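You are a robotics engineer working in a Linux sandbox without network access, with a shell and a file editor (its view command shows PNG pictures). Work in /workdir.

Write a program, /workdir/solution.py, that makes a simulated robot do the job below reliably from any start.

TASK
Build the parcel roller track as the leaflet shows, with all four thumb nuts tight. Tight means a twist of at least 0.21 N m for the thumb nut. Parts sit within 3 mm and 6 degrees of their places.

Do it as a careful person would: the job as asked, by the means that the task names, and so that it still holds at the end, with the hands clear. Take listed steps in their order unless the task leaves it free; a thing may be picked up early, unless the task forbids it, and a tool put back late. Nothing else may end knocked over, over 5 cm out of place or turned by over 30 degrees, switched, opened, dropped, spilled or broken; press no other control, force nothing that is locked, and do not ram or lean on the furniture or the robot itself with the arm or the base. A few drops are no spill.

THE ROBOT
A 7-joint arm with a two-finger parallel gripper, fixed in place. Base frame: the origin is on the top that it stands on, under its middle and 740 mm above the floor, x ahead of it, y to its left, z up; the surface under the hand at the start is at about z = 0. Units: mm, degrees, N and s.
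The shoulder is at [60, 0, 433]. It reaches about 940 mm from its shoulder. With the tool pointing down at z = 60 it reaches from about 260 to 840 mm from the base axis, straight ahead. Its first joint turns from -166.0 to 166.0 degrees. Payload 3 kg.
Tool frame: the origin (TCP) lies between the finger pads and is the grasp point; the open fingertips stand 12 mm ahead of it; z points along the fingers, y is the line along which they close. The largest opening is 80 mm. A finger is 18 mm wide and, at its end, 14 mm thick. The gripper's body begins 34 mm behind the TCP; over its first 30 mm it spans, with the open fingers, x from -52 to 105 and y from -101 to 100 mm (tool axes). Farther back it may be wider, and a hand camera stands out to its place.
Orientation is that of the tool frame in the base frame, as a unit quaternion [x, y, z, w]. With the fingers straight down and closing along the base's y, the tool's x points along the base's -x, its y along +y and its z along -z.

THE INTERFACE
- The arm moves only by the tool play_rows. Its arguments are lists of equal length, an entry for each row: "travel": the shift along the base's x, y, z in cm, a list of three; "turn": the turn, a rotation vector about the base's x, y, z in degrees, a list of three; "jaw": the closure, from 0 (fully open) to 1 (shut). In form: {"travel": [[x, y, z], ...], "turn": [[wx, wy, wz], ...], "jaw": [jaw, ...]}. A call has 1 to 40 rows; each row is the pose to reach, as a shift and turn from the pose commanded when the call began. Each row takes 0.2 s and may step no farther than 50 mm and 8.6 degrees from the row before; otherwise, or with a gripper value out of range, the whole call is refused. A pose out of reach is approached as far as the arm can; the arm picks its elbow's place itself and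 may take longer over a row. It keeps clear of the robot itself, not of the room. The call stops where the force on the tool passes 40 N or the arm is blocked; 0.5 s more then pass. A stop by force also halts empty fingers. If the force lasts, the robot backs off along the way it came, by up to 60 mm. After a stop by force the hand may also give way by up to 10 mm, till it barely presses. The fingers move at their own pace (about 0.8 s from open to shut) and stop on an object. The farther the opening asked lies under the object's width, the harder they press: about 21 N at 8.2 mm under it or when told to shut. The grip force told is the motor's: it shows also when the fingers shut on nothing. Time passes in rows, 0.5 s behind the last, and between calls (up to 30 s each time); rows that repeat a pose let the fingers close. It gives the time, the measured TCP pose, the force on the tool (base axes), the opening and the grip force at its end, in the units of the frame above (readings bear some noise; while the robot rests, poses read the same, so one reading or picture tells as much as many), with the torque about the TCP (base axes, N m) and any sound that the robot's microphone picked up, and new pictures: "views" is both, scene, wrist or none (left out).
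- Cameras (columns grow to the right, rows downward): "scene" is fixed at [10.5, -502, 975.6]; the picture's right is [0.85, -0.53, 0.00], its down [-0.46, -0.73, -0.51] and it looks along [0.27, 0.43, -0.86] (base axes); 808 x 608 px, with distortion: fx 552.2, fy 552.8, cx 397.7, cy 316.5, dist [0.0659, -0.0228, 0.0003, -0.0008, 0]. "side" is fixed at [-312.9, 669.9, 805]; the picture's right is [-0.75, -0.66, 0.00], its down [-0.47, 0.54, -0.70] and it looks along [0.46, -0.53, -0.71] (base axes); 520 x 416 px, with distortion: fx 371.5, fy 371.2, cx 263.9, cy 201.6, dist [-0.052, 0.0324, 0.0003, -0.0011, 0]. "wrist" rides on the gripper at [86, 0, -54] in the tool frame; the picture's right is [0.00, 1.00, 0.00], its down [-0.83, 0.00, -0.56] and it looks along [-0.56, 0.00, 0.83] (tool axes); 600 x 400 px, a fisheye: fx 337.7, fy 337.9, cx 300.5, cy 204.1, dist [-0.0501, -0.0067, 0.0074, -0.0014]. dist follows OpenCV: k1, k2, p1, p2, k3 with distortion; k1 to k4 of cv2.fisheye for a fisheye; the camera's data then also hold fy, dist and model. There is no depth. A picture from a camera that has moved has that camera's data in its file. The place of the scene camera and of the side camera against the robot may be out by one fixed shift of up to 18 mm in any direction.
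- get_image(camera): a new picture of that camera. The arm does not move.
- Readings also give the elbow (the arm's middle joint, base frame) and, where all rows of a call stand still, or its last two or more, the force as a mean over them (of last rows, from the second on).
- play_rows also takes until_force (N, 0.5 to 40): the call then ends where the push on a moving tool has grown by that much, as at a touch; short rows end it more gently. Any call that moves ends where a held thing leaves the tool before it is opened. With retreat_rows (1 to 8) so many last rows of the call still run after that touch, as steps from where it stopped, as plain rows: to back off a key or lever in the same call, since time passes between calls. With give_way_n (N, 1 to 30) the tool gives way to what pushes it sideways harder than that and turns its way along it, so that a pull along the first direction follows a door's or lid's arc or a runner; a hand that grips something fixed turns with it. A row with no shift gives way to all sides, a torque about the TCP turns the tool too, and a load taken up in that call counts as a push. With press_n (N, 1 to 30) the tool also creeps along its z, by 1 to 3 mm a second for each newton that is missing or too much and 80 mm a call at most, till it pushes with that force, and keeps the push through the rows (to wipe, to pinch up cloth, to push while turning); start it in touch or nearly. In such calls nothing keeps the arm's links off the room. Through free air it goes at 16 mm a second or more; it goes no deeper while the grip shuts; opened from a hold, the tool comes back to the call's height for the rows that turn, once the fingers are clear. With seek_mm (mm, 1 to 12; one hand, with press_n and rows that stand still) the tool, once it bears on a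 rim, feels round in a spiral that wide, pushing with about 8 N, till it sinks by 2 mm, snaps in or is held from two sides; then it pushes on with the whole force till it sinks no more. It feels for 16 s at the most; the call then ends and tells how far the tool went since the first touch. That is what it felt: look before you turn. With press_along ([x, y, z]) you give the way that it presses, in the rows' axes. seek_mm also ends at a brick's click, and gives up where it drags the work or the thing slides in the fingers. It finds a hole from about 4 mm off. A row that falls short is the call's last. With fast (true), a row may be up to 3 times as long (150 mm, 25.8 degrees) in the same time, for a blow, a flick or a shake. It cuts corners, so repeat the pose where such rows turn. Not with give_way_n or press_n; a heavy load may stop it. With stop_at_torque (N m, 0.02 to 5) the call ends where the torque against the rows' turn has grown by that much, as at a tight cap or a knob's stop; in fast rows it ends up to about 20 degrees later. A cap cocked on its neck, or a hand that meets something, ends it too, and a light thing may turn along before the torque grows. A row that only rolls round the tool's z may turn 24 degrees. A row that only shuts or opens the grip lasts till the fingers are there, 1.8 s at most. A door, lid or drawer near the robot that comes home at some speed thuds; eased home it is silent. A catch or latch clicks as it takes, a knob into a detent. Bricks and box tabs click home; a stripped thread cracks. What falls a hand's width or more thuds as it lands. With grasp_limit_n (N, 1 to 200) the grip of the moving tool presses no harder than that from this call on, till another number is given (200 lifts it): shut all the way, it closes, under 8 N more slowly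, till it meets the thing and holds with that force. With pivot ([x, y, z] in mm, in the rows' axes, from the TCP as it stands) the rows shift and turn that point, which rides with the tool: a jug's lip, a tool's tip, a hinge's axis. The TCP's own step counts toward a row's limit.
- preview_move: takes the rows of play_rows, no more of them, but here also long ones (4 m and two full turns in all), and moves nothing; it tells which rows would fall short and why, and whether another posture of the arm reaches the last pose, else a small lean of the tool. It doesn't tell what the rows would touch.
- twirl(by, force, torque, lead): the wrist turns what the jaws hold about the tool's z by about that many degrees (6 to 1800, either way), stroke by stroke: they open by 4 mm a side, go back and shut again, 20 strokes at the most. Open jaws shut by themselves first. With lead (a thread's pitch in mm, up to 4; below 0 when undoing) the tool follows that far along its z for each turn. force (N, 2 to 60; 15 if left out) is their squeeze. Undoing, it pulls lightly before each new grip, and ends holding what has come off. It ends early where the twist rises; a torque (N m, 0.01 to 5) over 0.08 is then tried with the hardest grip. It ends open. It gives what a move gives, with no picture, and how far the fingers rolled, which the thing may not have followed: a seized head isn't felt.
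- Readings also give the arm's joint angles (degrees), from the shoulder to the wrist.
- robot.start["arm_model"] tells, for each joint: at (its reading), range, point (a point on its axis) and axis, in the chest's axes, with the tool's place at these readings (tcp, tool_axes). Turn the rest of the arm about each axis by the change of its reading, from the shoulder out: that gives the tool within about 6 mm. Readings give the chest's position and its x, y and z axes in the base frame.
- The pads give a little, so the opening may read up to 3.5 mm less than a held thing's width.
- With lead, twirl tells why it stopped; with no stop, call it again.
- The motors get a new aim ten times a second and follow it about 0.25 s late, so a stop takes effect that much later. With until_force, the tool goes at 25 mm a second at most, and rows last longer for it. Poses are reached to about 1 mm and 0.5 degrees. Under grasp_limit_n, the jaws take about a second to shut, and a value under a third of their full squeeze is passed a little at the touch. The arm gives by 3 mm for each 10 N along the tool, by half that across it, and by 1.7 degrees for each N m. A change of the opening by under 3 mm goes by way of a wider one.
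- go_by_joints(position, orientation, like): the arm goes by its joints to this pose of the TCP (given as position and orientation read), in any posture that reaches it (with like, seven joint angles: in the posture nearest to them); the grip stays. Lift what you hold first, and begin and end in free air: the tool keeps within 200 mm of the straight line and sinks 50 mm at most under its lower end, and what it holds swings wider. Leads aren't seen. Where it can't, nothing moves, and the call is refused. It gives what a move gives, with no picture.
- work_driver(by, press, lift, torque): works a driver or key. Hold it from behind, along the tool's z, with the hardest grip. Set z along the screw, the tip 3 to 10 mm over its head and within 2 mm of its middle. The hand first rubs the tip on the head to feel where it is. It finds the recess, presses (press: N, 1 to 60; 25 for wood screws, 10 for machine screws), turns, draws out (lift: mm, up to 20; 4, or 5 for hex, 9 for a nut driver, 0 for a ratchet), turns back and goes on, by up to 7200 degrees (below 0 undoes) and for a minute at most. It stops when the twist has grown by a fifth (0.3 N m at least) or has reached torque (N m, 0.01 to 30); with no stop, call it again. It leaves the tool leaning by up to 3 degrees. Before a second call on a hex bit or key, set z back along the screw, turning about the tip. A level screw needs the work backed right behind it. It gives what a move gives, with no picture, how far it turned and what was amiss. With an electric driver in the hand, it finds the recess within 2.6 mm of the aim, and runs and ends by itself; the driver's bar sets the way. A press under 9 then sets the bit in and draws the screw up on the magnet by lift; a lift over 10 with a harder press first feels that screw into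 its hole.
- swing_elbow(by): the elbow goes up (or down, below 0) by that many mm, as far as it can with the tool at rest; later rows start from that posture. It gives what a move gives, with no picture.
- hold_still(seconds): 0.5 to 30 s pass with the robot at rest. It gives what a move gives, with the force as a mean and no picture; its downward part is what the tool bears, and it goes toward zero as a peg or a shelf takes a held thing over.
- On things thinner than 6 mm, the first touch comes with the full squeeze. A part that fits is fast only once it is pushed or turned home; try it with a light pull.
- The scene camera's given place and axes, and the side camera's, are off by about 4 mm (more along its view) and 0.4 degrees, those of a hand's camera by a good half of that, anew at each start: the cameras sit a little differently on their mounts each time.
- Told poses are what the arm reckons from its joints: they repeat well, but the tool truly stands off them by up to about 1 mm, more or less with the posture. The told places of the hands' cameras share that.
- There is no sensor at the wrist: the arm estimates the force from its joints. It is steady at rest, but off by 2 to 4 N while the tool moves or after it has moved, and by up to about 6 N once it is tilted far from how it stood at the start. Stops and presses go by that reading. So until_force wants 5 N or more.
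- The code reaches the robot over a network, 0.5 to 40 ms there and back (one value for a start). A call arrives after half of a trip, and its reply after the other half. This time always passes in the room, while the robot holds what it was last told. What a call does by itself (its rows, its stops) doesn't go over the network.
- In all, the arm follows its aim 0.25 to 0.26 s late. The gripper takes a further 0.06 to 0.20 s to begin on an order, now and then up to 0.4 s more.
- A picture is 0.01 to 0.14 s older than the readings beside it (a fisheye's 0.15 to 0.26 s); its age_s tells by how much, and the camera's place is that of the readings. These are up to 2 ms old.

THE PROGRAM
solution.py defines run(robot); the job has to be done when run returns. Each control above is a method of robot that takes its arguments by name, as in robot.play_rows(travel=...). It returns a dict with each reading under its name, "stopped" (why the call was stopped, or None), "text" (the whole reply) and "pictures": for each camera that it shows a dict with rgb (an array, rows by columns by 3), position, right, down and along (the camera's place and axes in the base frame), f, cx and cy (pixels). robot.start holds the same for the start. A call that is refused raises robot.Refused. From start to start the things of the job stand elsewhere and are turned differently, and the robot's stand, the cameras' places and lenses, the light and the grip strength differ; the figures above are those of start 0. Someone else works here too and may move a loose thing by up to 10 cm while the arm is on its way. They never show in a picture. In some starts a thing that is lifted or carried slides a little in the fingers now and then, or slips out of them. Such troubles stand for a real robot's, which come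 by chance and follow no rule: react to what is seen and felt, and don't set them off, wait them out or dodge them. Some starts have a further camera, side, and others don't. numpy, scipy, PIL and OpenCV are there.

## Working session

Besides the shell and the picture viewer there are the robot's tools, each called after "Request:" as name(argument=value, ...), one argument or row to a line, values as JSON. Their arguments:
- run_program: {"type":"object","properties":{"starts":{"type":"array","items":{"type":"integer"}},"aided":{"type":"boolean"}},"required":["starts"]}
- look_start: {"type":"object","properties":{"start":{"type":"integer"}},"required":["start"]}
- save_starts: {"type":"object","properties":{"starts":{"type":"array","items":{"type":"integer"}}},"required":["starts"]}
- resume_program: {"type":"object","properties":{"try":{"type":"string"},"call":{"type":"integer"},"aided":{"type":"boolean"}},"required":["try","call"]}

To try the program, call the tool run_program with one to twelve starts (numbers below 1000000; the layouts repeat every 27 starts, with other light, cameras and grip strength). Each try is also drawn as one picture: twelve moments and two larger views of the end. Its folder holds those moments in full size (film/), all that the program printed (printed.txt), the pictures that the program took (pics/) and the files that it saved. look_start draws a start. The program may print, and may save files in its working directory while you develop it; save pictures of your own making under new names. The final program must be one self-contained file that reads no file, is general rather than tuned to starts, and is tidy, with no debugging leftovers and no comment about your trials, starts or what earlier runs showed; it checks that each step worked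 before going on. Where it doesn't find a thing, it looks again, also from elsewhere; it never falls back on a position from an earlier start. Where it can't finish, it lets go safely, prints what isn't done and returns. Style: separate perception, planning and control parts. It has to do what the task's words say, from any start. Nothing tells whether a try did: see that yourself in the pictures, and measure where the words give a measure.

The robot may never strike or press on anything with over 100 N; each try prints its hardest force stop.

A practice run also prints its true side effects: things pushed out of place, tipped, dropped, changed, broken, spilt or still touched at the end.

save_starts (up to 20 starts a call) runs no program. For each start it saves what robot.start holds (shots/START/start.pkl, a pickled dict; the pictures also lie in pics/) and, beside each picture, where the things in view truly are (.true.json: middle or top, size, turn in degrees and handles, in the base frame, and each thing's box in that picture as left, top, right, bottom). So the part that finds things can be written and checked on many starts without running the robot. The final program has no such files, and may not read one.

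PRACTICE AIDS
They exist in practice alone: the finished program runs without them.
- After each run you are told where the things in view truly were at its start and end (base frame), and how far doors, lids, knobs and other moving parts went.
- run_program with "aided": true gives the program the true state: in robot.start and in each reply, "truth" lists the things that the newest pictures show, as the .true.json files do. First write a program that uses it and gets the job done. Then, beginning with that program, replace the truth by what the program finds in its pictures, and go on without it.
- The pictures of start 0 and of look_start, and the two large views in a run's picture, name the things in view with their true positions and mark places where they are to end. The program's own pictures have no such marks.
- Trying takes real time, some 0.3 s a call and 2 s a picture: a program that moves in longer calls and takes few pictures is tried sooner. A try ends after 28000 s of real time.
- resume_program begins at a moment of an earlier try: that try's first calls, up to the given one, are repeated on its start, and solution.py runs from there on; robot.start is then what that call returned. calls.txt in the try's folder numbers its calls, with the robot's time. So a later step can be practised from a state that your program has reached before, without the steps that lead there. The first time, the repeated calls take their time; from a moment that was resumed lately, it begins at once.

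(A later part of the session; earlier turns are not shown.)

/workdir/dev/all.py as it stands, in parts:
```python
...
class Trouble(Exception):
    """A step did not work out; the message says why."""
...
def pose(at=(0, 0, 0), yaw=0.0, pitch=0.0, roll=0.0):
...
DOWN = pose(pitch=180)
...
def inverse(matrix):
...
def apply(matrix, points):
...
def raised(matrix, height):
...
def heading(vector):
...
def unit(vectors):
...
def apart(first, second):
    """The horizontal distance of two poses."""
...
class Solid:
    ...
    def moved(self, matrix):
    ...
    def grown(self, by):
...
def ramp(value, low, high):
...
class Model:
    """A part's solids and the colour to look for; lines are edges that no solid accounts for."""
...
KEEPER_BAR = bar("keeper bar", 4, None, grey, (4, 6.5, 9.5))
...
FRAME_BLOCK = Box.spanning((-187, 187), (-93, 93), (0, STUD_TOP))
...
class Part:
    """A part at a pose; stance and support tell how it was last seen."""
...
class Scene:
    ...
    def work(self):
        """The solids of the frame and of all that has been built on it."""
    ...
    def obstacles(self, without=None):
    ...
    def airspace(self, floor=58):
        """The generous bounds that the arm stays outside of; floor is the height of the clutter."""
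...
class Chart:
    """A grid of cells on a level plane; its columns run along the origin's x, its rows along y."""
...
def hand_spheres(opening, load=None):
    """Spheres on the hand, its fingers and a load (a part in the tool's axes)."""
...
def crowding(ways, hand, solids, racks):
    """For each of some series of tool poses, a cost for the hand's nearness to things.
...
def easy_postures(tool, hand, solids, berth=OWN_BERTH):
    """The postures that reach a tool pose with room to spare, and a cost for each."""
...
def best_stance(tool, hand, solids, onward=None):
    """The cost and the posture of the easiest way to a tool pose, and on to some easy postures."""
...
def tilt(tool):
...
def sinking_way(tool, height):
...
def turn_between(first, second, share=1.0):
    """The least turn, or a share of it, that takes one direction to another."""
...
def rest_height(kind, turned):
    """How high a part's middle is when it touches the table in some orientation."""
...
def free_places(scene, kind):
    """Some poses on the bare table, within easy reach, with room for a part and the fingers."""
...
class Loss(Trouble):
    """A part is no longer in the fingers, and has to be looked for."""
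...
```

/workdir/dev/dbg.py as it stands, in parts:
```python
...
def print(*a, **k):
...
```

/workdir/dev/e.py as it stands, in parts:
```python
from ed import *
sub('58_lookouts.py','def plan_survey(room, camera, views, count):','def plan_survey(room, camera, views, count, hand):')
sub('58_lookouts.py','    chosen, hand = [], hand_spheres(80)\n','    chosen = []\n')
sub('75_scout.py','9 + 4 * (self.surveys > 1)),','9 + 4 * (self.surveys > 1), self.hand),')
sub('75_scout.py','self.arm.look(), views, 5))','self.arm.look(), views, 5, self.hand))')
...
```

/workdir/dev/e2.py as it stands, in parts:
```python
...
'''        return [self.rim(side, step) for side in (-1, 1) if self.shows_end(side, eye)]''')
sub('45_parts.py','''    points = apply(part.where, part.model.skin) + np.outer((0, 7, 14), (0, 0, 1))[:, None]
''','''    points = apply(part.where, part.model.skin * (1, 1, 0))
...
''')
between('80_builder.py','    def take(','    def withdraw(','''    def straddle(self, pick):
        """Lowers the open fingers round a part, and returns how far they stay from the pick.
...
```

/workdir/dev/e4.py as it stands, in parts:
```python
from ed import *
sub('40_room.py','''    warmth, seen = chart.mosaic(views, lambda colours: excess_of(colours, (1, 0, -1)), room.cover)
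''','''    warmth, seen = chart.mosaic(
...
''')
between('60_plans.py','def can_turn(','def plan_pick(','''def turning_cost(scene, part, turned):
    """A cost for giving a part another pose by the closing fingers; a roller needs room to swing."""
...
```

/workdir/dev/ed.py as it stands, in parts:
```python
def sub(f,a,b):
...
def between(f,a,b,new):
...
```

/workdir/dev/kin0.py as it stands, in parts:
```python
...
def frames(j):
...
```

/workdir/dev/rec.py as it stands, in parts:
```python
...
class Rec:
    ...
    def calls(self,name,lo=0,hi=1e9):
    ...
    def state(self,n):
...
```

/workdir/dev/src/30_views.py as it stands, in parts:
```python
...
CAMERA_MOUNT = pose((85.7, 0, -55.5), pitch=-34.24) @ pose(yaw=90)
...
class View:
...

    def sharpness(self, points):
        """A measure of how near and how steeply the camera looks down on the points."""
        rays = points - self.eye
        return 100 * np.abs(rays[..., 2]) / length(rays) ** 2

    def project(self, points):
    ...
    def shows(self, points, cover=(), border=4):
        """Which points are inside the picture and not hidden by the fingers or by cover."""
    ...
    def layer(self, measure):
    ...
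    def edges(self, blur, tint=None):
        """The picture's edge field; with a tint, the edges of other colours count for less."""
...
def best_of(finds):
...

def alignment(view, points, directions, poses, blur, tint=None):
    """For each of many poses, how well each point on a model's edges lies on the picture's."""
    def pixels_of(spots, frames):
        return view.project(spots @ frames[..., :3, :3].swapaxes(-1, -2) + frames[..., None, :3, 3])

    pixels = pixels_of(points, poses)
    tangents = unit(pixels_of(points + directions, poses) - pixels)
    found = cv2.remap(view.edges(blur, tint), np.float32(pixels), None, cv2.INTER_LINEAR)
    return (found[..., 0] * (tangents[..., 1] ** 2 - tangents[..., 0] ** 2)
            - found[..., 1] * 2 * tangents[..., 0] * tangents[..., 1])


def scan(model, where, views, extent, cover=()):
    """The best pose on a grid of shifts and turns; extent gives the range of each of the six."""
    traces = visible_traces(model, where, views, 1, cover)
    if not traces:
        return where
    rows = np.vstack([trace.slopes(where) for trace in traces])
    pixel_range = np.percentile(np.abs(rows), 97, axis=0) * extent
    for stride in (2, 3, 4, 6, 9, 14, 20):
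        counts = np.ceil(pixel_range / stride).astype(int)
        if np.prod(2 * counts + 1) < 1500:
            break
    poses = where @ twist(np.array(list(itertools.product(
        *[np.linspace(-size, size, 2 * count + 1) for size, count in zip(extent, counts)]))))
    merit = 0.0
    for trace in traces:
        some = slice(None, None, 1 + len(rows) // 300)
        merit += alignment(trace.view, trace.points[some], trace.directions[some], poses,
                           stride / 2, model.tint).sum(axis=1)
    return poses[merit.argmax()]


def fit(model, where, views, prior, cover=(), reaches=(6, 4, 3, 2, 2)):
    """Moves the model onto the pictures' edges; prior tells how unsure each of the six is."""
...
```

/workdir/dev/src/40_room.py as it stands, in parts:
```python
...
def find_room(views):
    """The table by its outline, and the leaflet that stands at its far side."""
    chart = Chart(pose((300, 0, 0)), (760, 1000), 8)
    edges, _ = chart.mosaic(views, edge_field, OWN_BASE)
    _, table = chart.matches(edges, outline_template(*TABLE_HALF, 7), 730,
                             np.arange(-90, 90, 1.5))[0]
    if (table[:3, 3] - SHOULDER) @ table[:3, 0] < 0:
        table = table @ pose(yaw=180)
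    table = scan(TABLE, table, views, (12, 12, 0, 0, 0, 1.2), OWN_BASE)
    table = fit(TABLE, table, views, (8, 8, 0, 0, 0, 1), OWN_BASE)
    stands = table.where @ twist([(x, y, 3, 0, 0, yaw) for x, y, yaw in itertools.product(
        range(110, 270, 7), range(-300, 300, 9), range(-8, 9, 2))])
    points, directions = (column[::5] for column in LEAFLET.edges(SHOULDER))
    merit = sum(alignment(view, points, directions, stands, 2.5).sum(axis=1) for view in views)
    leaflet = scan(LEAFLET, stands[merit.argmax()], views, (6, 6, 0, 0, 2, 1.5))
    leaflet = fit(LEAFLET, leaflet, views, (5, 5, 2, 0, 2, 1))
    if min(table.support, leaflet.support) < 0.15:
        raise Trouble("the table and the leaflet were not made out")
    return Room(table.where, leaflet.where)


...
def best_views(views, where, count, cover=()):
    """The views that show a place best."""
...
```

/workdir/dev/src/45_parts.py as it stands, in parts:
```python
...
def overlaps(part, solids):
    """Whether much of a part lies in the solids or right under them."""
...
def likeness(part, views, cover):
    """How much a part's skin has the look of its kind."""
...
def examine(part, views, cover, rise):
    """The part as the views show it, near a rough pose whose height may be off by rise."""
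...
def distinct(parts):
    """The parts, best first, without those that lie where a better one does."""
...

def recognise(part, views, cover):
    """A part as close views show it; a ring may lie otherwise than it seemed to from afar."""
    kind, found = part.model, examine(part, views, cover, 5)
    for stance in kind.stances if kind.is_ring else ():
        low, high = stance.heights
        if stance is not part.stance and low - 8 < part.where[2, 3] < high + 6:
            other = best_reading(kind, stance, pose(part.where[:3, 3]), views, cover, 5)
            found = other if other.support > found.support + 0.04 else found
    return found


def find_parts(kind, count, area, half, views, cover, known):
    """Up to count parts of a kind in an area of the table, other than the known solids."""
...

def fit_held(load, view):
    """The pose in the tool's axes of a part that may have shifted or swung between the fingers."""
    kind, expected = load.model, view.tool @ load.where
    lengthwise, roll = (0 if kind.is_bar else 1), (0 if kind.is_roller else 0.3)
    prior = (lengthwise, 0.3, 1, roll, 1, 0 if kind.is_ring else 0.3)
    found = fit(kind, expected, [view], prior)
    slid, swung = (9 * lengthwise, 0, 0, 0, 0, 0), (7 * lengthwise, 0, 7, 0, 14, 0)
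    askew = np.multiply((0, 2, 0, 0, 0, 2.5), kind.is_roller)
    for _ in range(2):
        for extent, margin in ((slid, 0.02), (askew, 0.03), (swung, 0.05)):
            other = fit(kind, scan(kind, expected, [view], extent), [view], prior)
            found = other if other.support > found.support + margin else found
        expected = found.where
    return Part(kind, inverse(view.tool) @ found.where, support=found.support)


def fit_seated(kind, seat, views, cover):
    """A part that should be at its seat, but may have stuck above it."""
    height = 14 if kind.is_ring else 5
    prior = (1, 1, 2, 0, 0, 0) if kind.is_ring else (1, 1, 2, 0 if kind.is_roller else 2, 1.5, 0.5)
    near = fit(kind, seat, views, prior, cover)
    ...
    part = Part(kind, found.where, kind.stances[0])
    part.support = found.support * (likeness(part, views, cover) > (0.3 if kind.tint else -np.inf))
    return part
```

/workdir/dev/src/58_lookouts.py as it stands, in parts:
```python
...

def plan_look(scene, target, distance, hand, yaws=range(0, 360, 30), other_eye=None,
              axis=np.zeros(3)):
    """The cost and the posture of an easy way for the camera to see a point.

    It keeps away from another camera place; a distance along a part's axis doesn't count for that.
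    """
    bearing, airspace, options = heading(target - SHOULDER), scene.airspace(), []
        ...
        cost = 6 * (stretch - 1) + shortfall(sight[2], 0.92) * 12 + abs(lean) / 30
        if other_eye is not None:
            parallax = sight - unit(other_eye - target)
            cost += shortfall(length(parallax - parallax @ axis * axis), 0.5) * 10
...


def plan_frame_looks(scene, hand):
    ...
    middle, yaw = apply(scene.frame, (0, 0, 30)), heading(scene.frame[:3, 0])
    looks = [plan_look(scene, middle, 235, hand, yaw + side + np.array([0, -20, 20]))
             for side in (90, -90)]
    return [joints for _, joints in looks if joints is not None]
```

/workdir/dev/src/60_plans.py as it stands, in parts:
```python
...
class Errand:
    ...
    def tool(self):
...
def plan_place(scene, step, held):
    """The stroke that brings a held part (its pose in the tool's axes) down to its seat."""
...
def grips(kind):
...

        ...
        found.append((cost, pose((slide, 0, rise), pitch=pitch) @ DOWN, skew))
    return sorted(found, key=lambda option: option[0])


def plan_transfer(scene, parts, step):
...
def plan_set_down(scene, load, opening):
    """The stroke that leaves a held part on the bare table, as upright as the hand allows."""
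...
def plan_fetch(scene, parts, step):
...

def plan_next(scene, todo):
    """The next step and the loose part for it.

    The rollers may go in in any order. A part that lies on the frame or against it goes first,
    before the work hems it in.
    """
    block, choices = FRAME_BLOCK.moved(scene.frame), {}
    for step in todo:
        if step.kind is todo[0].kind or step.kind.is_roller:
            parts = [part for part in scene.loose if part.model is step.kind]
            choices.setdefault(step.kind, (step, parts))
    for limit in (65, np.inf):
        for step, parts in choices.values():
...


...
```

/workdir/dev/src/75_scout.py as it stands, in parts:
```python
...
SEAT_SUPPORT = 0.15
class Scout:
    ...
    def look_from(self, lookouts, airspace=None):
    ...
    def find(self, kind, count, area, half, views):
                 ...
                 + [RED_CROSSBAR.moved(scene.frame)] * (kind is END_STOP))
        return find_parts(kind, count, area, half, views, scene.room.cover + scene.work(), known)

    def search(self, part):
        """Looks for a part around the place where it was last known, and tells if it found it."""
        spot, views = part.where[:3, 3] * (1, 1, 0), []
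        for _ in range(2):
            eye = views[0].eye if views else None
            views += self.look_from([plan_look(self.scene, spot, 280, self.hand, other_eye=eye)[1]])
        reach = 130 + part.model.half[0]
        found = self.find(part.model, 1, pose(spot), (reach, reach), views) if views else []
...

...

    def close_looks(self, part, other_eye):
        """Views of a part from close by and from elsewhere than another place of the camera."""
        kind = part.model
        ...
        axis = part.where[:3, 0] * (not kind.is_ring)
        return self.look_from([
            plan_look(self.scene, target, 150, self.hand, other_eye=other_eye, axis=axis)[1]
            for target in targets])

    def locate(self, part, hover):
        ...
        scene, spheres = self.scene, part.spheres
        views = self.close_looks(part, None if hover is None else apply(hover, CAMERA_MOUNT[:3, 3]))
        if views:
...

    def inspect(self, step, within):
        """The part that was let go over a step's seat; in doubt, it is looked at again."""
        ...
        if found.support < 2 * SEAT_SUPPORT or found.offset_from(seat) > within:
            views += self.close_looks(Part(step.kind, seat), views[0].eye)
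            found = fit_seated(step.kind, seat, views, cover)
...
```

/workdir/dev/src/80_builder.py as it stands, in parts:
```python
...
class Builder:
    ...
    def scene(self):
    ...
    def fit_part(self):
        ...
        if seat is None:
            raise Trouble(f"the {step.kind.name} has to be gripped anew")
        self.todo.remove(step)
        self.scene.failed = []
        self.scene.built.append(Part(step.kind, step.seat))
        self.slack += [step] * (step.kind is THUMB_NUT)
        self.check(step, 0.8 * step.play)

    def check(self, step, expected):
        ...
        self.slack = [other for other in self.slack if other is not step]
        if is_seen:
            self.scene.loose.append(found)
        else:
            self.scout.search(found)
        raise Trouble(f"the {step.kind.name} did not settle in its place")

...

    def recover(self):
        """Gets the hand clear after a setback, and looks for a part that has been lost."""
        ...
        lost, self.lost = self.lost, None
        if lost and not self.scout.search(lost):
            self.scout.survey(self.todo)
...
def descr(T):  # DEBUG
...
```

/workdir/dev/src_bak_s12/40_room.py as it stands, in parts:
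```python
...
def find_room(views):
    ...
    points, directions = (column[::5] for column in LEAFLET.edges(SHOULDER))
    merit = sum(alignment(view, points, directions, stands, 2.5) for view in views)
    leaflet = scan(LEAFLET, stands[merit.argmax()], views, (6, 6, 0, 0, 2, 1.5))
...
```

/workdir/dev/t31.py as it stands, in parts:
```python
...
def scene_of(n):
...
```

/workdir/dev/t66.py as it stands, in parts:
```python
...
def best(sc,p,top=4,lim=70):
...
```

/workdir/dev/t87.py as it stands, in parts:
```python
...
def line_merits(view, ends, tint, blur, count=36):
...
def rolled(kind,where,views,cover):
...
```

```bash
cd /workdir/dev; python3 - <<'E'
from ed import *
# views: a shared helper for edge agreement
between('30_views.py','def alignment(','def scan(','''def agreement(view, pixels, tangents, blur, tint):
    """How strong the picture's edges are at some pixels, in the directions given."""
    found = cv2.remap(view.edges(blur, tint), np.float32(pixels), None, cv2.INTER_LINEAR)
    return (found[..., 0] * (tangents[..., 1] ** 2 - tangents[..., 0] ** 2)
            - found[..., 1] * 2 * tangents[..., 0] * tangents[..., 1])


def alignment(view, points, directions, poses, blur, tint=None):
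    """For each of many poses, how well some points on a model's edges lie on the picture's."""
    def pixels_of(spots, frames):
        return view.project(spots @ frames[..., :3, :3].swapaxes(-1, -2) + frames[..., None, :3, 3])

    pixels = pixels_of(points, poses)
    tangents = unit(pixels_of(points + directions, poses) - pixels)
    return agreement(view, pixels, tangents, blur, tint).sum(axis=1)


''')
sub('30_views.py','stride / 2, model.tint).sum(axis=1)','stride / 2, model.tint)')
sub('40_room.py','stands, 2.5).sum(axis=1) for','stands, 2.5) for')
sub('30_views.py','''    def sharpness(self, points):''','''    def blind_to(self, points):
        """The same picture, with no edges at or right beside the points."""
        other, mask = copy.copy(self), np.ones(self.image.shape[:2], np.float32)
        mask[tuple(np.rint(self.project(points[self.shows(points)])).astype(int).T[::-1])] = 0
        mask = cv2.erode(mask, np.ones((5, 5)))
        other.fields = {edge_field: self.layer(edge_field) * mask[..., None]}
        return other

    def sharpness(self, points):''')
sub('45_parts.py','''def recognise(part, views, cover):
    """A part as close views show it; a ring may lie otherwise than it seemed to from afar."""
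    kind, found = part.model, examine(part, views, cover, 5)
''','''def rolled_bar(kind, where, views, cover):
    """The bar that fits the views best near a line (the x axis of a pose), however it is rolled."""
    for rolls in (range(0, 180, 30), (0, -15, 15)):
        starts = [scan(kind, where @ pose(roll=roll), views, (0, 13, 13, 8, 0, 0), cover)
                  for roll in rolls]
        where = best_of(fit(kind, start, views, (0, 3, 3, 8, 1.5, 1), cover, (6, 4, 3, 2))
                        for start in starts).where
        where = scan(kind, where, views, (60, 0, 0, 0, 0, 0), cover)
    found = fit(kind, where, views, (3, 2, 2, 5, 1, 1), cover)
    part = Part(kind, found.where @ pose(roll=180 * (found.where[2, 2] < 0)), kind.stances[-1])
    part.support = found.support * (likeness(part, views, cover) > 0.5 and found.where[2, 3] > -2)
    return part


def recognise(part, views, cover):
    """A part as close views show it, which may lie otherwise than it seemed to from afar."""
    kind, found = part.model, examine(part, views, cover, 5)
    if kind.is_bar and (part.stance is not kind.stances[0] or found.support < kind.sure):
        other = rolled_bar(kind, part.where, views, cover)
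        found = other if other.support > found.support + 0.03 else found
''')
sub('45_parts.py','''def fit_held(load, view):''','''def line_merits(view, ends, count, tint):
    """For straight lines (pairs of ends), how well some points on each lie on a picture's edges."""
    pixels = view.project(np.linspace(ends[:, 0], ends[:, 1], count, axis=1))
    return np.maximum(agreement(view, pixels, unit(np.gradient(pixels, axis=1)), 1, tint), 0)


def long_edges(view, area, tint):
    """The ends of a view's strongest edges that are as long as a bar, drawn on an area's plane."""
    lines, merits, ends = np.array([[(-300, y, 0), (300, y, 0)] for y in range(-200, 200, 2)]), [], []
    for yaw in np.arange(0, 180, 0.75):
        turned = apply(area @ pose(yaw=yaw), lines)
        means = ndimage.uniform_filter1d(line_merits(view, turned, 61, tint), 37, mode="constant")
        shares = means.argmax(axis=1)[:, None, None] / 60 + [[-0.3], [0.3]]
        ends.append(turned[:, :1] + shares * (turned[:, 1:] - turned[:, :1]))
        merits.append(means.max(axis=1))
    merits = np.array(merits)
    peaks = merits == ndimage.maximum_filter(merits, (7, 5))
    return np.array(ends)[peaks][np.argsort(-merits[peaks])[:25]]


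def find_propped_bars(kind, area, views, leaflet, cover, known):
    """Bars that lie anyhow on top of other things, by the long edges that the views agree on."""
    views = best_views(views, raised(area, 100), 4)
    page = Chart(leaflet @ pose((74, 0, 128), pitch=-60), (162, 222), 2).points.reshape(-1, 3)
    clutter = Model("known things", known, step=1.5)
    masked = [view.blind_to(np.vstack([page, clutter.edges(view.eye)[0]])) for view in views]
    heights, lines = np.array(list(itertools.product(range(0, 116, 3), repeat=2))), []
    for view in masked[:2]:
        for rays in long_edges(view, raised(area, 50), kind.tint) - view.eye:
            ends = view.eye + rays * ((heights - view.eye[2]) / rays[:, 2])[..., None]
            merits = sum(np.sqrt(line_merits(other, ends, 36, kind.tint).mean(axis=1))
                         for other in masked)
            lines.append((merits.max(), ends[merits.argmax()]))
    found = []
    for _, (first, second) in sorted(lines, key=lambda line: -line[0])[:6]:
        slope = np.degrees(np.arcsin(unit(first - second)[2]))
        line = pose((first + second) / 2, heading(second - first), slope)
        found.append(rolled_bar(kind, line, views, cover))
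    cores = [solid.grown(-3) for solid in known]
    return [part for part in found if part.support > 0.9 * kind.sure and not overlaps(part, cores)]


def fit_held(load, view):''')
sub('45_parts.py','''    part.support = found.support * (likeness(part, views, cover) > (0.3 if kind.tint else -np.inf))
''','''    has_its_look = ramp(likeness(part, views, cover), *((0.1, 0.3) if kind.is_ring else (0.35, 0.6)))
    part.support = found.support * (0.4 + 0.6 * has_its_look)
''')
sub('75_scout.py','''        return find_parts(kind, count, area, half, views, scene.room.cover + scene.work(), known)
''','''        cover = scene.room.cover + scene.work()
        found = find_parts(kind, count, area, half, views, cover, known)
        if kind.is_bar and sum(part.support > kind.sure for part in found) < count:
            found += find_propped_bars(kind, area, views, scene.room.leaflet, cover, known)
        return distinct(found)[:count]
''')
sub('75_scout.py','''        spot, views = part.where[:3, 3] * (1, 1, 0), []
        for _ in range(2):
            eye = views[0].eye if views else None
            views += self.look_from([plan_look(self.scene, spot, 280, self.hand, other_eye=eye)[1]])
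''','''        spot, views, is_bar = part.where[:3, 3] * (1, 1, 0), [], part.model.is_bar
        for axis in [part.where[:3, 0] * is_bar] * (2 + is_bar) + [np.zeros(3)] * is_bar:
            eyes = [view.eye for view in views]
            views += self.look_from([plan_look(self.scene, spot, 280, self.hand, eyes, axis)[1]])
''')
sub('58_lookouts.py','''def plan_look(scene, target, distance, hand, yaws=range(0, 360, 30), other_eye=None,
              axis=np.zeros(3)):
    """The cost and the posture of an easy way for the camera to see a point.

    It keeps away from another camera place; a distance along a part's axis doesn't count for that.
    """''','''def plan_look(scene, target, distance, hand, other_eyes=(), axis=np.zeros(3),
              yaws=range(0, 360, 30)):
    """The posture, if there is one, of an easy way for the camera to see a point.

    It keeps away from other camera places; a distance along a part's axis doesn't count for that.
    """''')
sub('58_lookouts.py','''        if other_eye is not None:
''','''        for other_eye in other_eyes:
''')
sub('58_lookouts.py','''key=lambda option: option[0])
    return best
''','''key=lambda option: option[0])
    return best[1]
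''')
sub('58_lookouts.py','''    looks = [plan_look(scene, middle, 235, hand, yaw + side + np.array([0, -20, 20]))
             for side in (90, -90)]
    return [joints for _, joints in looks if joints is not None]''','''    looks = [plan_look(scene, middle, 235, hand, yaws=yaw + side + np.array([0, -20, 20]))
             for side in (90, -90)]
    return [joints for joints in looks if joints is not None]''')
sub('75_scout.py','self.hand, eyes, axis)[1]])','self.hand, eyes, axis)])')
sub('75_scout.py','''    def close_looks(self, part, other_eye):
        """Views of a part from close by and from elsewhere than another place of the camera."""''','''    def close_looks(self, part, other_eyes):
        """Views of a part from close by and from elsewhere than other places of the camera."""''')
sub('75_scout.py','''        return self.look_from([
            plan_look(self.scene, target, 150, self.hand, other_eye=other_eye, axis=axis)[1]
            for target in targets])''','''        return self.look_from([plan_look(self.scene, target, 150, self.hand, other_eyes, axis)
                               for target in targets])''')
sub('75_scout.py','''self.close_looks(part, None if hover is None else apply(hover, CAMERA_MOUNT[:3, 3]))''','''self.close_looks(part, [] if hover is None else [apply(hover, CAMERA_MOUNT[:3, 3])])''')
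sub('75_scout.py','Part(step.kind, seat), views[0].eye)','Part(step.kind, seat), [views[0].eye])')
sub('80_builder.py','''            raise Trouble(f"the {step.kind.name} has to be gripped anew")
        self.todo.remove(step)
''','''            raise Trouble(f"the {step.kind.name} has to be gripped anew")
        self.tick_off(step)

    def tick_off(self, step):
        self.todo.remove(step)
''')
sub('80_builder.py','''        if is_seen:
            self.scene.loose.append(found)
        else:
            self.scout.search(found)
        raise''','''        if not is_seen:
            raise Loss(found, "is not to be seen in its place")
        self.scene.loose.append(found)
        raise''')
sub('80_builder.py','''    def recover(self):''','''    def has_landed(self, lost):
        """Whether a lost part has dropped onto a seat that is due, which then counts as filled."""
        for step in due_steps(self.todo):
            if (step.kind is lost.model and apart(lost.where, self.scene.frame @ step.seat) < 35
                    and self.scout.inspect(step, np.inf).support > 2 * SEAT_SUPPORT):
                self.tick_off(step)
                return True
        return False

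    def recover(self):''')
sub('80_builder.py','if lost and not self.scout.search(lost):','if lost and not self.has_landed(lost) and not self.scout.search(lost):')
sub('60_plans.py','''def plan_next(scene, todo):
    """The next step and the loose part for it.

    The rollers may go in in any order. A part that lies on the frame or against it goes first,
    before the work hems it in.
    """
    block, choices = FRAME_BLOCK.moved(scene.frame), {}
    for step in todo:
        if step.kind is todo[0].kind or step.kind.is_roller:
            parts = [part for part in scene.loose if part.model is step.kind]
            choices.setdefault(step.kind, (step, parts))
''','''def due_steps(todo):
    """The steps that may come next; the rollers may go in in any order."""
    return [step for step in todo if step.kind is todo[0].kind or step.kind.is_roller]


def plan_next(scene, todo):
    """The next step and the loose part for it; one that lies on or by the frame goes first."""
    block, choices = FRAME_BLOCK.moved(scene.frame), {}
    for step in due_steps(todo):
        parts = [part for part in scene.loose if part.model is step.kind]
        choices.setdefault(step.kind, (step, parts))
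''')
E
grep -n "plan_look\|other_eye" src/*.py | cut -c1-150; cat > t89.py <<'E'
from rec import *
r=Rec('043_start90')
for n,a,res in r.calls('find_parts',340,450):
    kind,count,area,half,views,cover,known=a
    if kind is not KEEPER_BAR: continue
    t=time.time(); sc,todo,*_=r.state(n)
    F=distinct(find_propped_bars(kind,area,views,sc.room.leaflet,cover,known)); print(n,[(descr(f.where).round(),round(f.support,2)) for f in F],time.time()-t)
p=F[0]; sc.loose=[q for q in sc.loose if q.model is not kind]+[p]; t=time.time()
e=plan_fetch(sc,[p],todo[0]); print(e.cost,descr(e.tool).round(),descr(e.held).round(),e.width,time.time()-t)
sc.loose.remove(p); L=Part(kind,e.held); print(plan_place(sc,todo[0],e.held).cost); d=plan_set_down(sc,L,25); print(d.cost,descr(d.tool).round(),descr(d.tool@e.held).round(),time.time()-t)
E
OMP_NUM_THREADS=1 python3 t89.py
```

```text
src/58_lookouts.py:38:def plan_look(scene, target, distance, hand, other_eyes=(), axis=np.zeros(3),
src/58_lookouts.py:51:        for other_eye in other_eyes:
src/58_lookouts.py:52:            parallax = sight - unit(other_eye - target)
src/58_lookouts.py:69:    looks = [plan_look(scene, middle, 235, hand, yaws=yaw + side + np.array([0, -20, 20]))
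src/75_scout.py:74:            views += self.look_from([plan_look(self.scene, spot, 280, self.hand, eyes, axis)])
src/75_scout.py:133:    def close_looks(self, part, other_eyes):
src/75_scout.py:138:        return self.look_from([plan_look(self.scene, target, 150, self.hand, other_eyes, axis)
350 [(array([358., 158.,  63.,  96.,   5.,  79.]), np.float64(0.61))] 6.979515314102173
390 [(array([357., 167.,  73.,  96.,   4.,  67.]), np.float64(0.59))] 10.58035945892334
442 [(array([357., 167.,  70.,  96.,   5.,  67.]), np.float64(0.56))] 11.590108156204224
16.941866057713064 [357. 167.  81. -82.   0. 180.] [  -0.    0.   12. -180.   -6.   90.] 4.000000000000004 0.6820645332336426
infTraceback (most recent call last):
  File "/workdir/dev/t89.py", line 10, in <module>
    sc.loose.remove(p); L=Part(kind,e.held); print(plan_place(sc,todo[0],e.held).cost); d=plan_set_down(sc,L,25); print(d.cost,descr(d.tool).round(),descr(d.tool@e.held).round(),time.time()-t)
                                                                                                                                     ^^^^^^
  File "/workdir/dev/all.py", line 1671, in tool
    return self.way[-1]
           ~~~~~~~~^^^^
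TypeError: 'NoneType' object is not subscriptable
```

```bash
cd /workdir/dev; cat > t90.py <<'E'
from rec import *
r=Rec('043_start90'); sc,todo,*_=r.state(442); kind=KEEPER_BAR
L=Part(kind,pose((0,0,11.5),-180,-6,90))
pl=free_places(sc,kind); print(len(pl),[descr(p)[[0,1,3]].round() for p in pl[:40]])
print(tilt(inverse(L.where)))
upright=inverse(L.where)
for slant in (36,45,54):
  lean = turn_between(upright[:3, 2], DOWN[:3, 2], slant / max(tilt(upright), 1)); h=rest_height(kind,lean)
  for drop in (20,32):
    T=[raised(p,h+drop)@lean@upright for p in pl]
    if not T: continue
    c=crowding([sinking_way(t,85) for t in T],hand_spheres(25),sc.obstacles(),sc.racks); H=hand_spheres(25,L)
    print(slant,drop,T[0][2,3].round(),tilt(T[0]),np.sort(c)[:5],[len(easy_postures(t,H,sc.airspace(20),-1)[0]) for t in T[:20]])
for n in range(54,81,3):
    from t31 import scene_of
    s=scene_of(n); print(n%27,len(free_places(s,kind)),len(free_places(replace(s,loose=[p for p in s.loose if not p.model.is_roller]),kind)))
E
OMP_NUM_THREADS=1 python3 t90.py
```

```text
78 [array([ 162., -404.,    0.]), array([246., 652.,   0.]), array([210., 676.,   0.]), array([270., 688.,   0.]), array([366., 676.,   0.]), array([438., 664.,   0.]), array([162., 616.,  15.]), array([114., 556.,  30.]), array([186., 604.,  30.]), array([ 78., 472.,  45.]), array([162., 556.,  45.]), array([ 54., 472.,  60.]), array([ 30., 448.,  60.]), array([ 42., 424.,  60.]), array([ 54., 472.,  75.]), array([ 54., 484.,  75.]), array([ 18., 496.,  75.]), array([ 18., 508.,  75.]), array([ 54., 472.,  90.]), array([ 42., 460.,  90.]), array([ 66., 448.,  90.]), array([114., 436.,  90.]), array([  6., 508.,  90.]), array([-54., 508.,  90.]), array([606.,   4.,  90.]), array([606., 136.,  90.]), array([630.,  52.,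  90.]), array([630., 124.,  90.]), array([606., 220.,  90.]), array([618., 208.,  90.]), array([642., 172.,  90.]), array([630., 256.,  90.]), array([594., 352.,  90.]), array([ 54., 472., 105.]), array([ 54., 496., 105.]), array([ 18., 424., 105.]), array([ 30., 460., 120.]), array([474., 604., 150.]), array([ 126., -356.,  165.]), array([ 162., -404.,  180.])]
90.00000000000001
36 20 45.0 54.00000000000001 [inf inf inf inf inf] [0, 16, 0, 40, 136, 177, 55, 73, 99, 0, 67, 82, 104, 0, 56, 56, 65, 67, 48, 50]
36 32 57.0 54.00000000000001 [3.43 3.43 3.43 3.43 3.43] [0, 24, 0, 43, 140, 192, 55, 72, 103, 0, 76, 88, 107, 0, 58, 57, 68, 67, 49, 49]
45 20 50.0 45.0 [0. 0. 0. 0. 0.] [0, 77, 85, 138, 204, 127, 69, 75, 164, 120, 102, 148, 152, 133, 82, 77, 100, 96, 56, 59]
45 32 62.0 45.0 [0. 0. 0. 0. 0.] [0, 80, 87, 140, 203, 156, 73, 75, 188, 119, 106, 144, 156, 133, 80, 76, 100, 93, 56, 57]
54 20 54.0 36.0 [0. 0. 0. 0. 0.] [0, 148, 146, 182, 112, 78, 147, 147, 227, 149, 156, 219, 186, 167, 108, 103, 117, 112, 64, 70]
54 32 66.0 36.0 [0. 0. 0. 0. 0.] [0, 150, 148, 184, 114, 78, 153, 153, 229, 154, 156, 224, 187, 171, 104, 99, 114, 110, 63, 67]
0 38 84
3 28 106
6 38 88
9 24 80
12 56 104
15 32 86
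18 80 106
21 32 100
24 50 126
```

```bash
cd /workdir/dev; cat > t90.py <<'E'
from rec import *
r=Rec('043_start90'); sc,todo,*_=r.state(442); kind=KEEPER_BAR
L=Part(kind,pose((0,0,11.5),-180,-6,90))
d=plan_set_down(sc,L,25); print(d.cost)
pl=free_places(sc,kind);upright=inverse(L.where)
lean = turn_between(upright[:3, 2], DOWN[:3, 2], 45 / max(tilt(upright), 1)); h=rest_height(kind,lean); H=hand_spheres(25,L)
for p in pl[:20]:
    t=raised(p,h+20)@lean@upright; w=sinking_way(t,85); on=easy_postures(t,H,sc.airspace(20),-1)
    print(len(on[0]),len(easy_postures(w[0],H,sc.airspace())[0]),best_stance(w[0],H,sc.airspace(),on)[0] if len(on[0]) else None)
print([p.where[:3,3] for p in sc.loose if p.model is kind])
E
OMP_NUM_THREADS=1 python3 t90.py | tr '\n' ';'; sed -i 's/print(plan_place(sc,todo\[0\],e.held).cost);/print(e.held,tilt(inverse(e.held)),plan_place(sc,todo[0],e.held).cost);/; s/340,450/440,450/' t89.py;  OMP_NUM_THREADS=1 python3 t89.py
```

```text
11.291945436404337;0 55 None;77 103 3.273409878594381;85 117 3.566018068378904;138 156 2.7533812938434505;204 211 1.6950523338203716;127 157 1.6776188488516954;69 88 2.831741588228285;75 122 2.6358094351580843;164 206 2.1774910038960544;120 126 3.824599085542326;102 100 2.115002222294762;148 108 2.18237201788022;152 140 2.170256217577801;133 132 3.404877535645291;82 60 2.090586015192708;77 59 2.0969342666902486;100 78 2.088572952475001;96 74 2.0925569672762583;56 51 1.7173564729655881;59 51 1.8622766876624113;[];442 [(array([357., 167.,  70.,  96.,   5.,  67.]), np.float64(0.56))] 13.021282434463501
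16.941866057713064 [357. 167.  81. -82.   0. 180.] [  -0.    0.   12. -180.   -6.   90.] 4.000000000000004 0.7650120258331299
[[-0.99  0.1   0.   -0.  ]
 [-0.    0.    1.    0.  ]
 [ 0.1   0.99 -0.   11.5 ]
 [ 0.    0.    0.    1.  ]] 89.99999999999999 infTraceback (most recent call last):
  File "/workdir/dev/t89.py", line 10, in <module>
    sc.loose.remove(p); L=Part(kind,e.held); print(e.held,tilt(inverse(e.held)),plan_place(sc,todo[0],e.held).cost); d=plan_set_down(sc,L,25); print(d.cost,descr(d.tool).round(),descr(d.tool@e.held).round(),time.time()-t)
                                                                                                                                                                  ^^^^^^
  File "/workdir/dev/all.py", line 1671, in tool
    return self.way[-1]
           ~~~~~~~~^^^^
TypeError: 'NoneType' object is not subscriptable
```

```bash
cd /workdir/dev; ls src; wc -l src/*.py; cat t89.py; cat t90.py; cat t31.py
```

```text
00_head.py
10_geometry.py
20_models.py
25_scene.py
30_views.py
35_charts.py
40_room.py
45_parts.py
50_kinematics.py
55_paths.py
58_lookouts.py
60_plans.py
70_arm.py
75_scout.py
80_builder.py
    20 src/00_head.py
   225 src/10_geometry.py
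   237 src/20_models.py
   117 src/25_scene.py
   255 src/30_views.py
    78 src/35_charts.py
    80 src/40_room.py
   238 src/45_parts.py
   127 src/50_kinematics.py
   156 src/55_paths.py
    73 src/58_lookouts.py
   366 src/60_plans.py
   125 src/70_arm.py
   168 src/75_scout.py
   358 src/80_builder.py
  2623 total
from rec import *
r=Rec('043_start90')
for n,a,res in r.calls('find_parts',440,450):
    kind,count,area,half,views,cover,known=a
    if kind is not KEEPER_BAR: continue
    t=time.time(); sc,todo,*_=r.state(n)
    F=distinct(find_propped_bars(kind,area,views,sc.room.leaflet,cover,known)); print(n,[(descr(f.where).round(),round(f.support,2)) for f in F],time.time()-t)
p=F[0]; sc.loose=[q for q in sc.loose if q.model is not kind]+[p]; t=time.time()
e=plan_fetch(sc,[p],todo[0]); print(e.cost,descr(e.tool).round(),descr(e.held).round(),e.width,time.time()-t)
sc.loose.remove(p); L=Part(kind,e.held); print(e.held,tilt(inverse(e.held)),plan_place(sc,todo[0],e.held).cost); d=plan_set_down(sc,L,25); print(d.cost,descr(d.tool).round(),descr(d.tool@e.held).round(),time.time()-t)
from rec import *
r=Rec('043_start90'); sc,todo,*_=r.state(442); kind=KEEPER_BAR
L=Part(kind,pose((0,0,11.5),-180,-6,90))
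d=plan_set_down(sc,L,25); print(d.cost)
pl=free_places(sc,kind);upright=inverse(L.where)
lean = turn_between(upright[:3, 2], DOWN[:3, 2], 45 / max(tilt(upright), 1)); h=rest_height(kind,lean); H=hand_spheres(25,L)
for p in pl[:20]:
    t=raised(p,h+20)@lean@upright; w=sinking_way(t,85); on=easy_postures(t,H,sc.airspace(20),-1)
    print(len(on[0]),len(easy_postures(w[0],H,sc.airspace())[0]),best_stance(w[0],H,sc.airspace(),on)[0] if len(on[0]) else None)
print([p.where[:3,3] for p in sc.loose if p.model is kind])
from truth import *
import sys
R=pickle.load(open('rooms2.pkl','rb'))
def scene_of(n):
    _,vs=survey(n); room=Room(*R[n][:2]); sc=Scene(room,R[n][2],find_racks(room,vs)); tp=true_parts(n%27)
    for nm,w,si,s in pickle.load(open(f'inv{n}.pkl','rb')):
        k=NAMED[nm]; p=Part(k,w,k.stances[si],s)
        q=min([q for q in tp if q.model is k],key=lambda q:apart(q.where,w),default=None)
        if q is not None and apart(q.where,w)<15: p.where[:3,3]=q.where[:3,3]
        elif k.is_ring and si==0: p.where[2,3]=k.half[2]+(8 if w[2,3]>k.half[2]+4.5 else 0)
        sc.loose.append(p)
    return sc
def gripof(e):
    a=e.tool@e.held; sk=np.degrees(np.arccos(np.clip(abs(a[:3,0]@e.part.where[:3,0]),0,1))) if e.part.model.is_roller else 0 if e.part.model.is_ring else np.degrees(np.arccos(np.clip(abs(a[:3,1]@e.part.where[:3,1]),0,1)))
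    g=inverse(e.held); return f's{g[0,3]:.0f}r{g[2,3]:.0f}p{tilt(g):.0f}t{tilt(e.tool):.0f}k{sk:.0f}'
if __name__=='__main__':
  for n in map(int,sys.argv[1:]):
    n+=54; sc=scene_of(n); t=time.time(); out=[]; H=hand_spheres(40); todo=leaflet_steps()
    if plan_pull(sc): sc.frame=shifted(sc.frame,plan_pull(sc)[1]); print('pulled')
    while todo:
        stage=[s for s in todo if s.kind is todo[0].kind or s.kind.is_roller]; e=Errand()
        for p in sc.loose:
            st=next((s for s in stage if s.kind is p.model),None)
            if st and p.model.is_roller and FRAME_BLOCK.moved(sc.frame).distance(p.where[:3,3])<65:
                e=plan_transfer(sc,[p],st)
                if e.part: break
        if not e.part:
            st=todo[0]; e=plan_transfer(sc,[p for p in sc.loose if p.model is st.kind],st)
        p=e.part; todo.remove(st)
        if p is None:
            p=[p for p in sc.loose if p.model is st.kind][0]; e=plan_rescue(sc,p); d=plan_set_down(sc,Part(p.model,e.held),e.width+4) if e.cost<np.inf else Errand()
            out.append(f'[{st.kind.name} {p.where[:3,3].round()} rescue {e.cost:.0f} down {d.cost:.0f} plain {plan_place(sc,st,inverse(pose((0,0,st.kind.rises[0]))@DOWN)).cost:.0f}]')
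        else: out.append(f'{e.cost:.0f}'+(gripof(e) if e.cost>17 or not gripof(e).endswith('k0') else ''))
        if e.cost<np.inf and min(plan_look(sc,apply(p.where,x),150,H,other_eye=apply(e.hover,CAMERA_MOUNT[:3,3]))[0] for x in p.model.ends*p.model.is_bar)==np.inf: out.append('NOLOOK')
        sc.loose.remove(p); sc.built.append(Part(st.kind,st.seat))
        if st.kind is THUMB_NUT:
            e=plan_spin(sc,sc.frame@st.seat); out[-1]+=f'/{e.stroke}({e.cost:.0f})'
    print(n%27,' '.join(out),f'{time.time()-t:.0f}s',flush=True)
```

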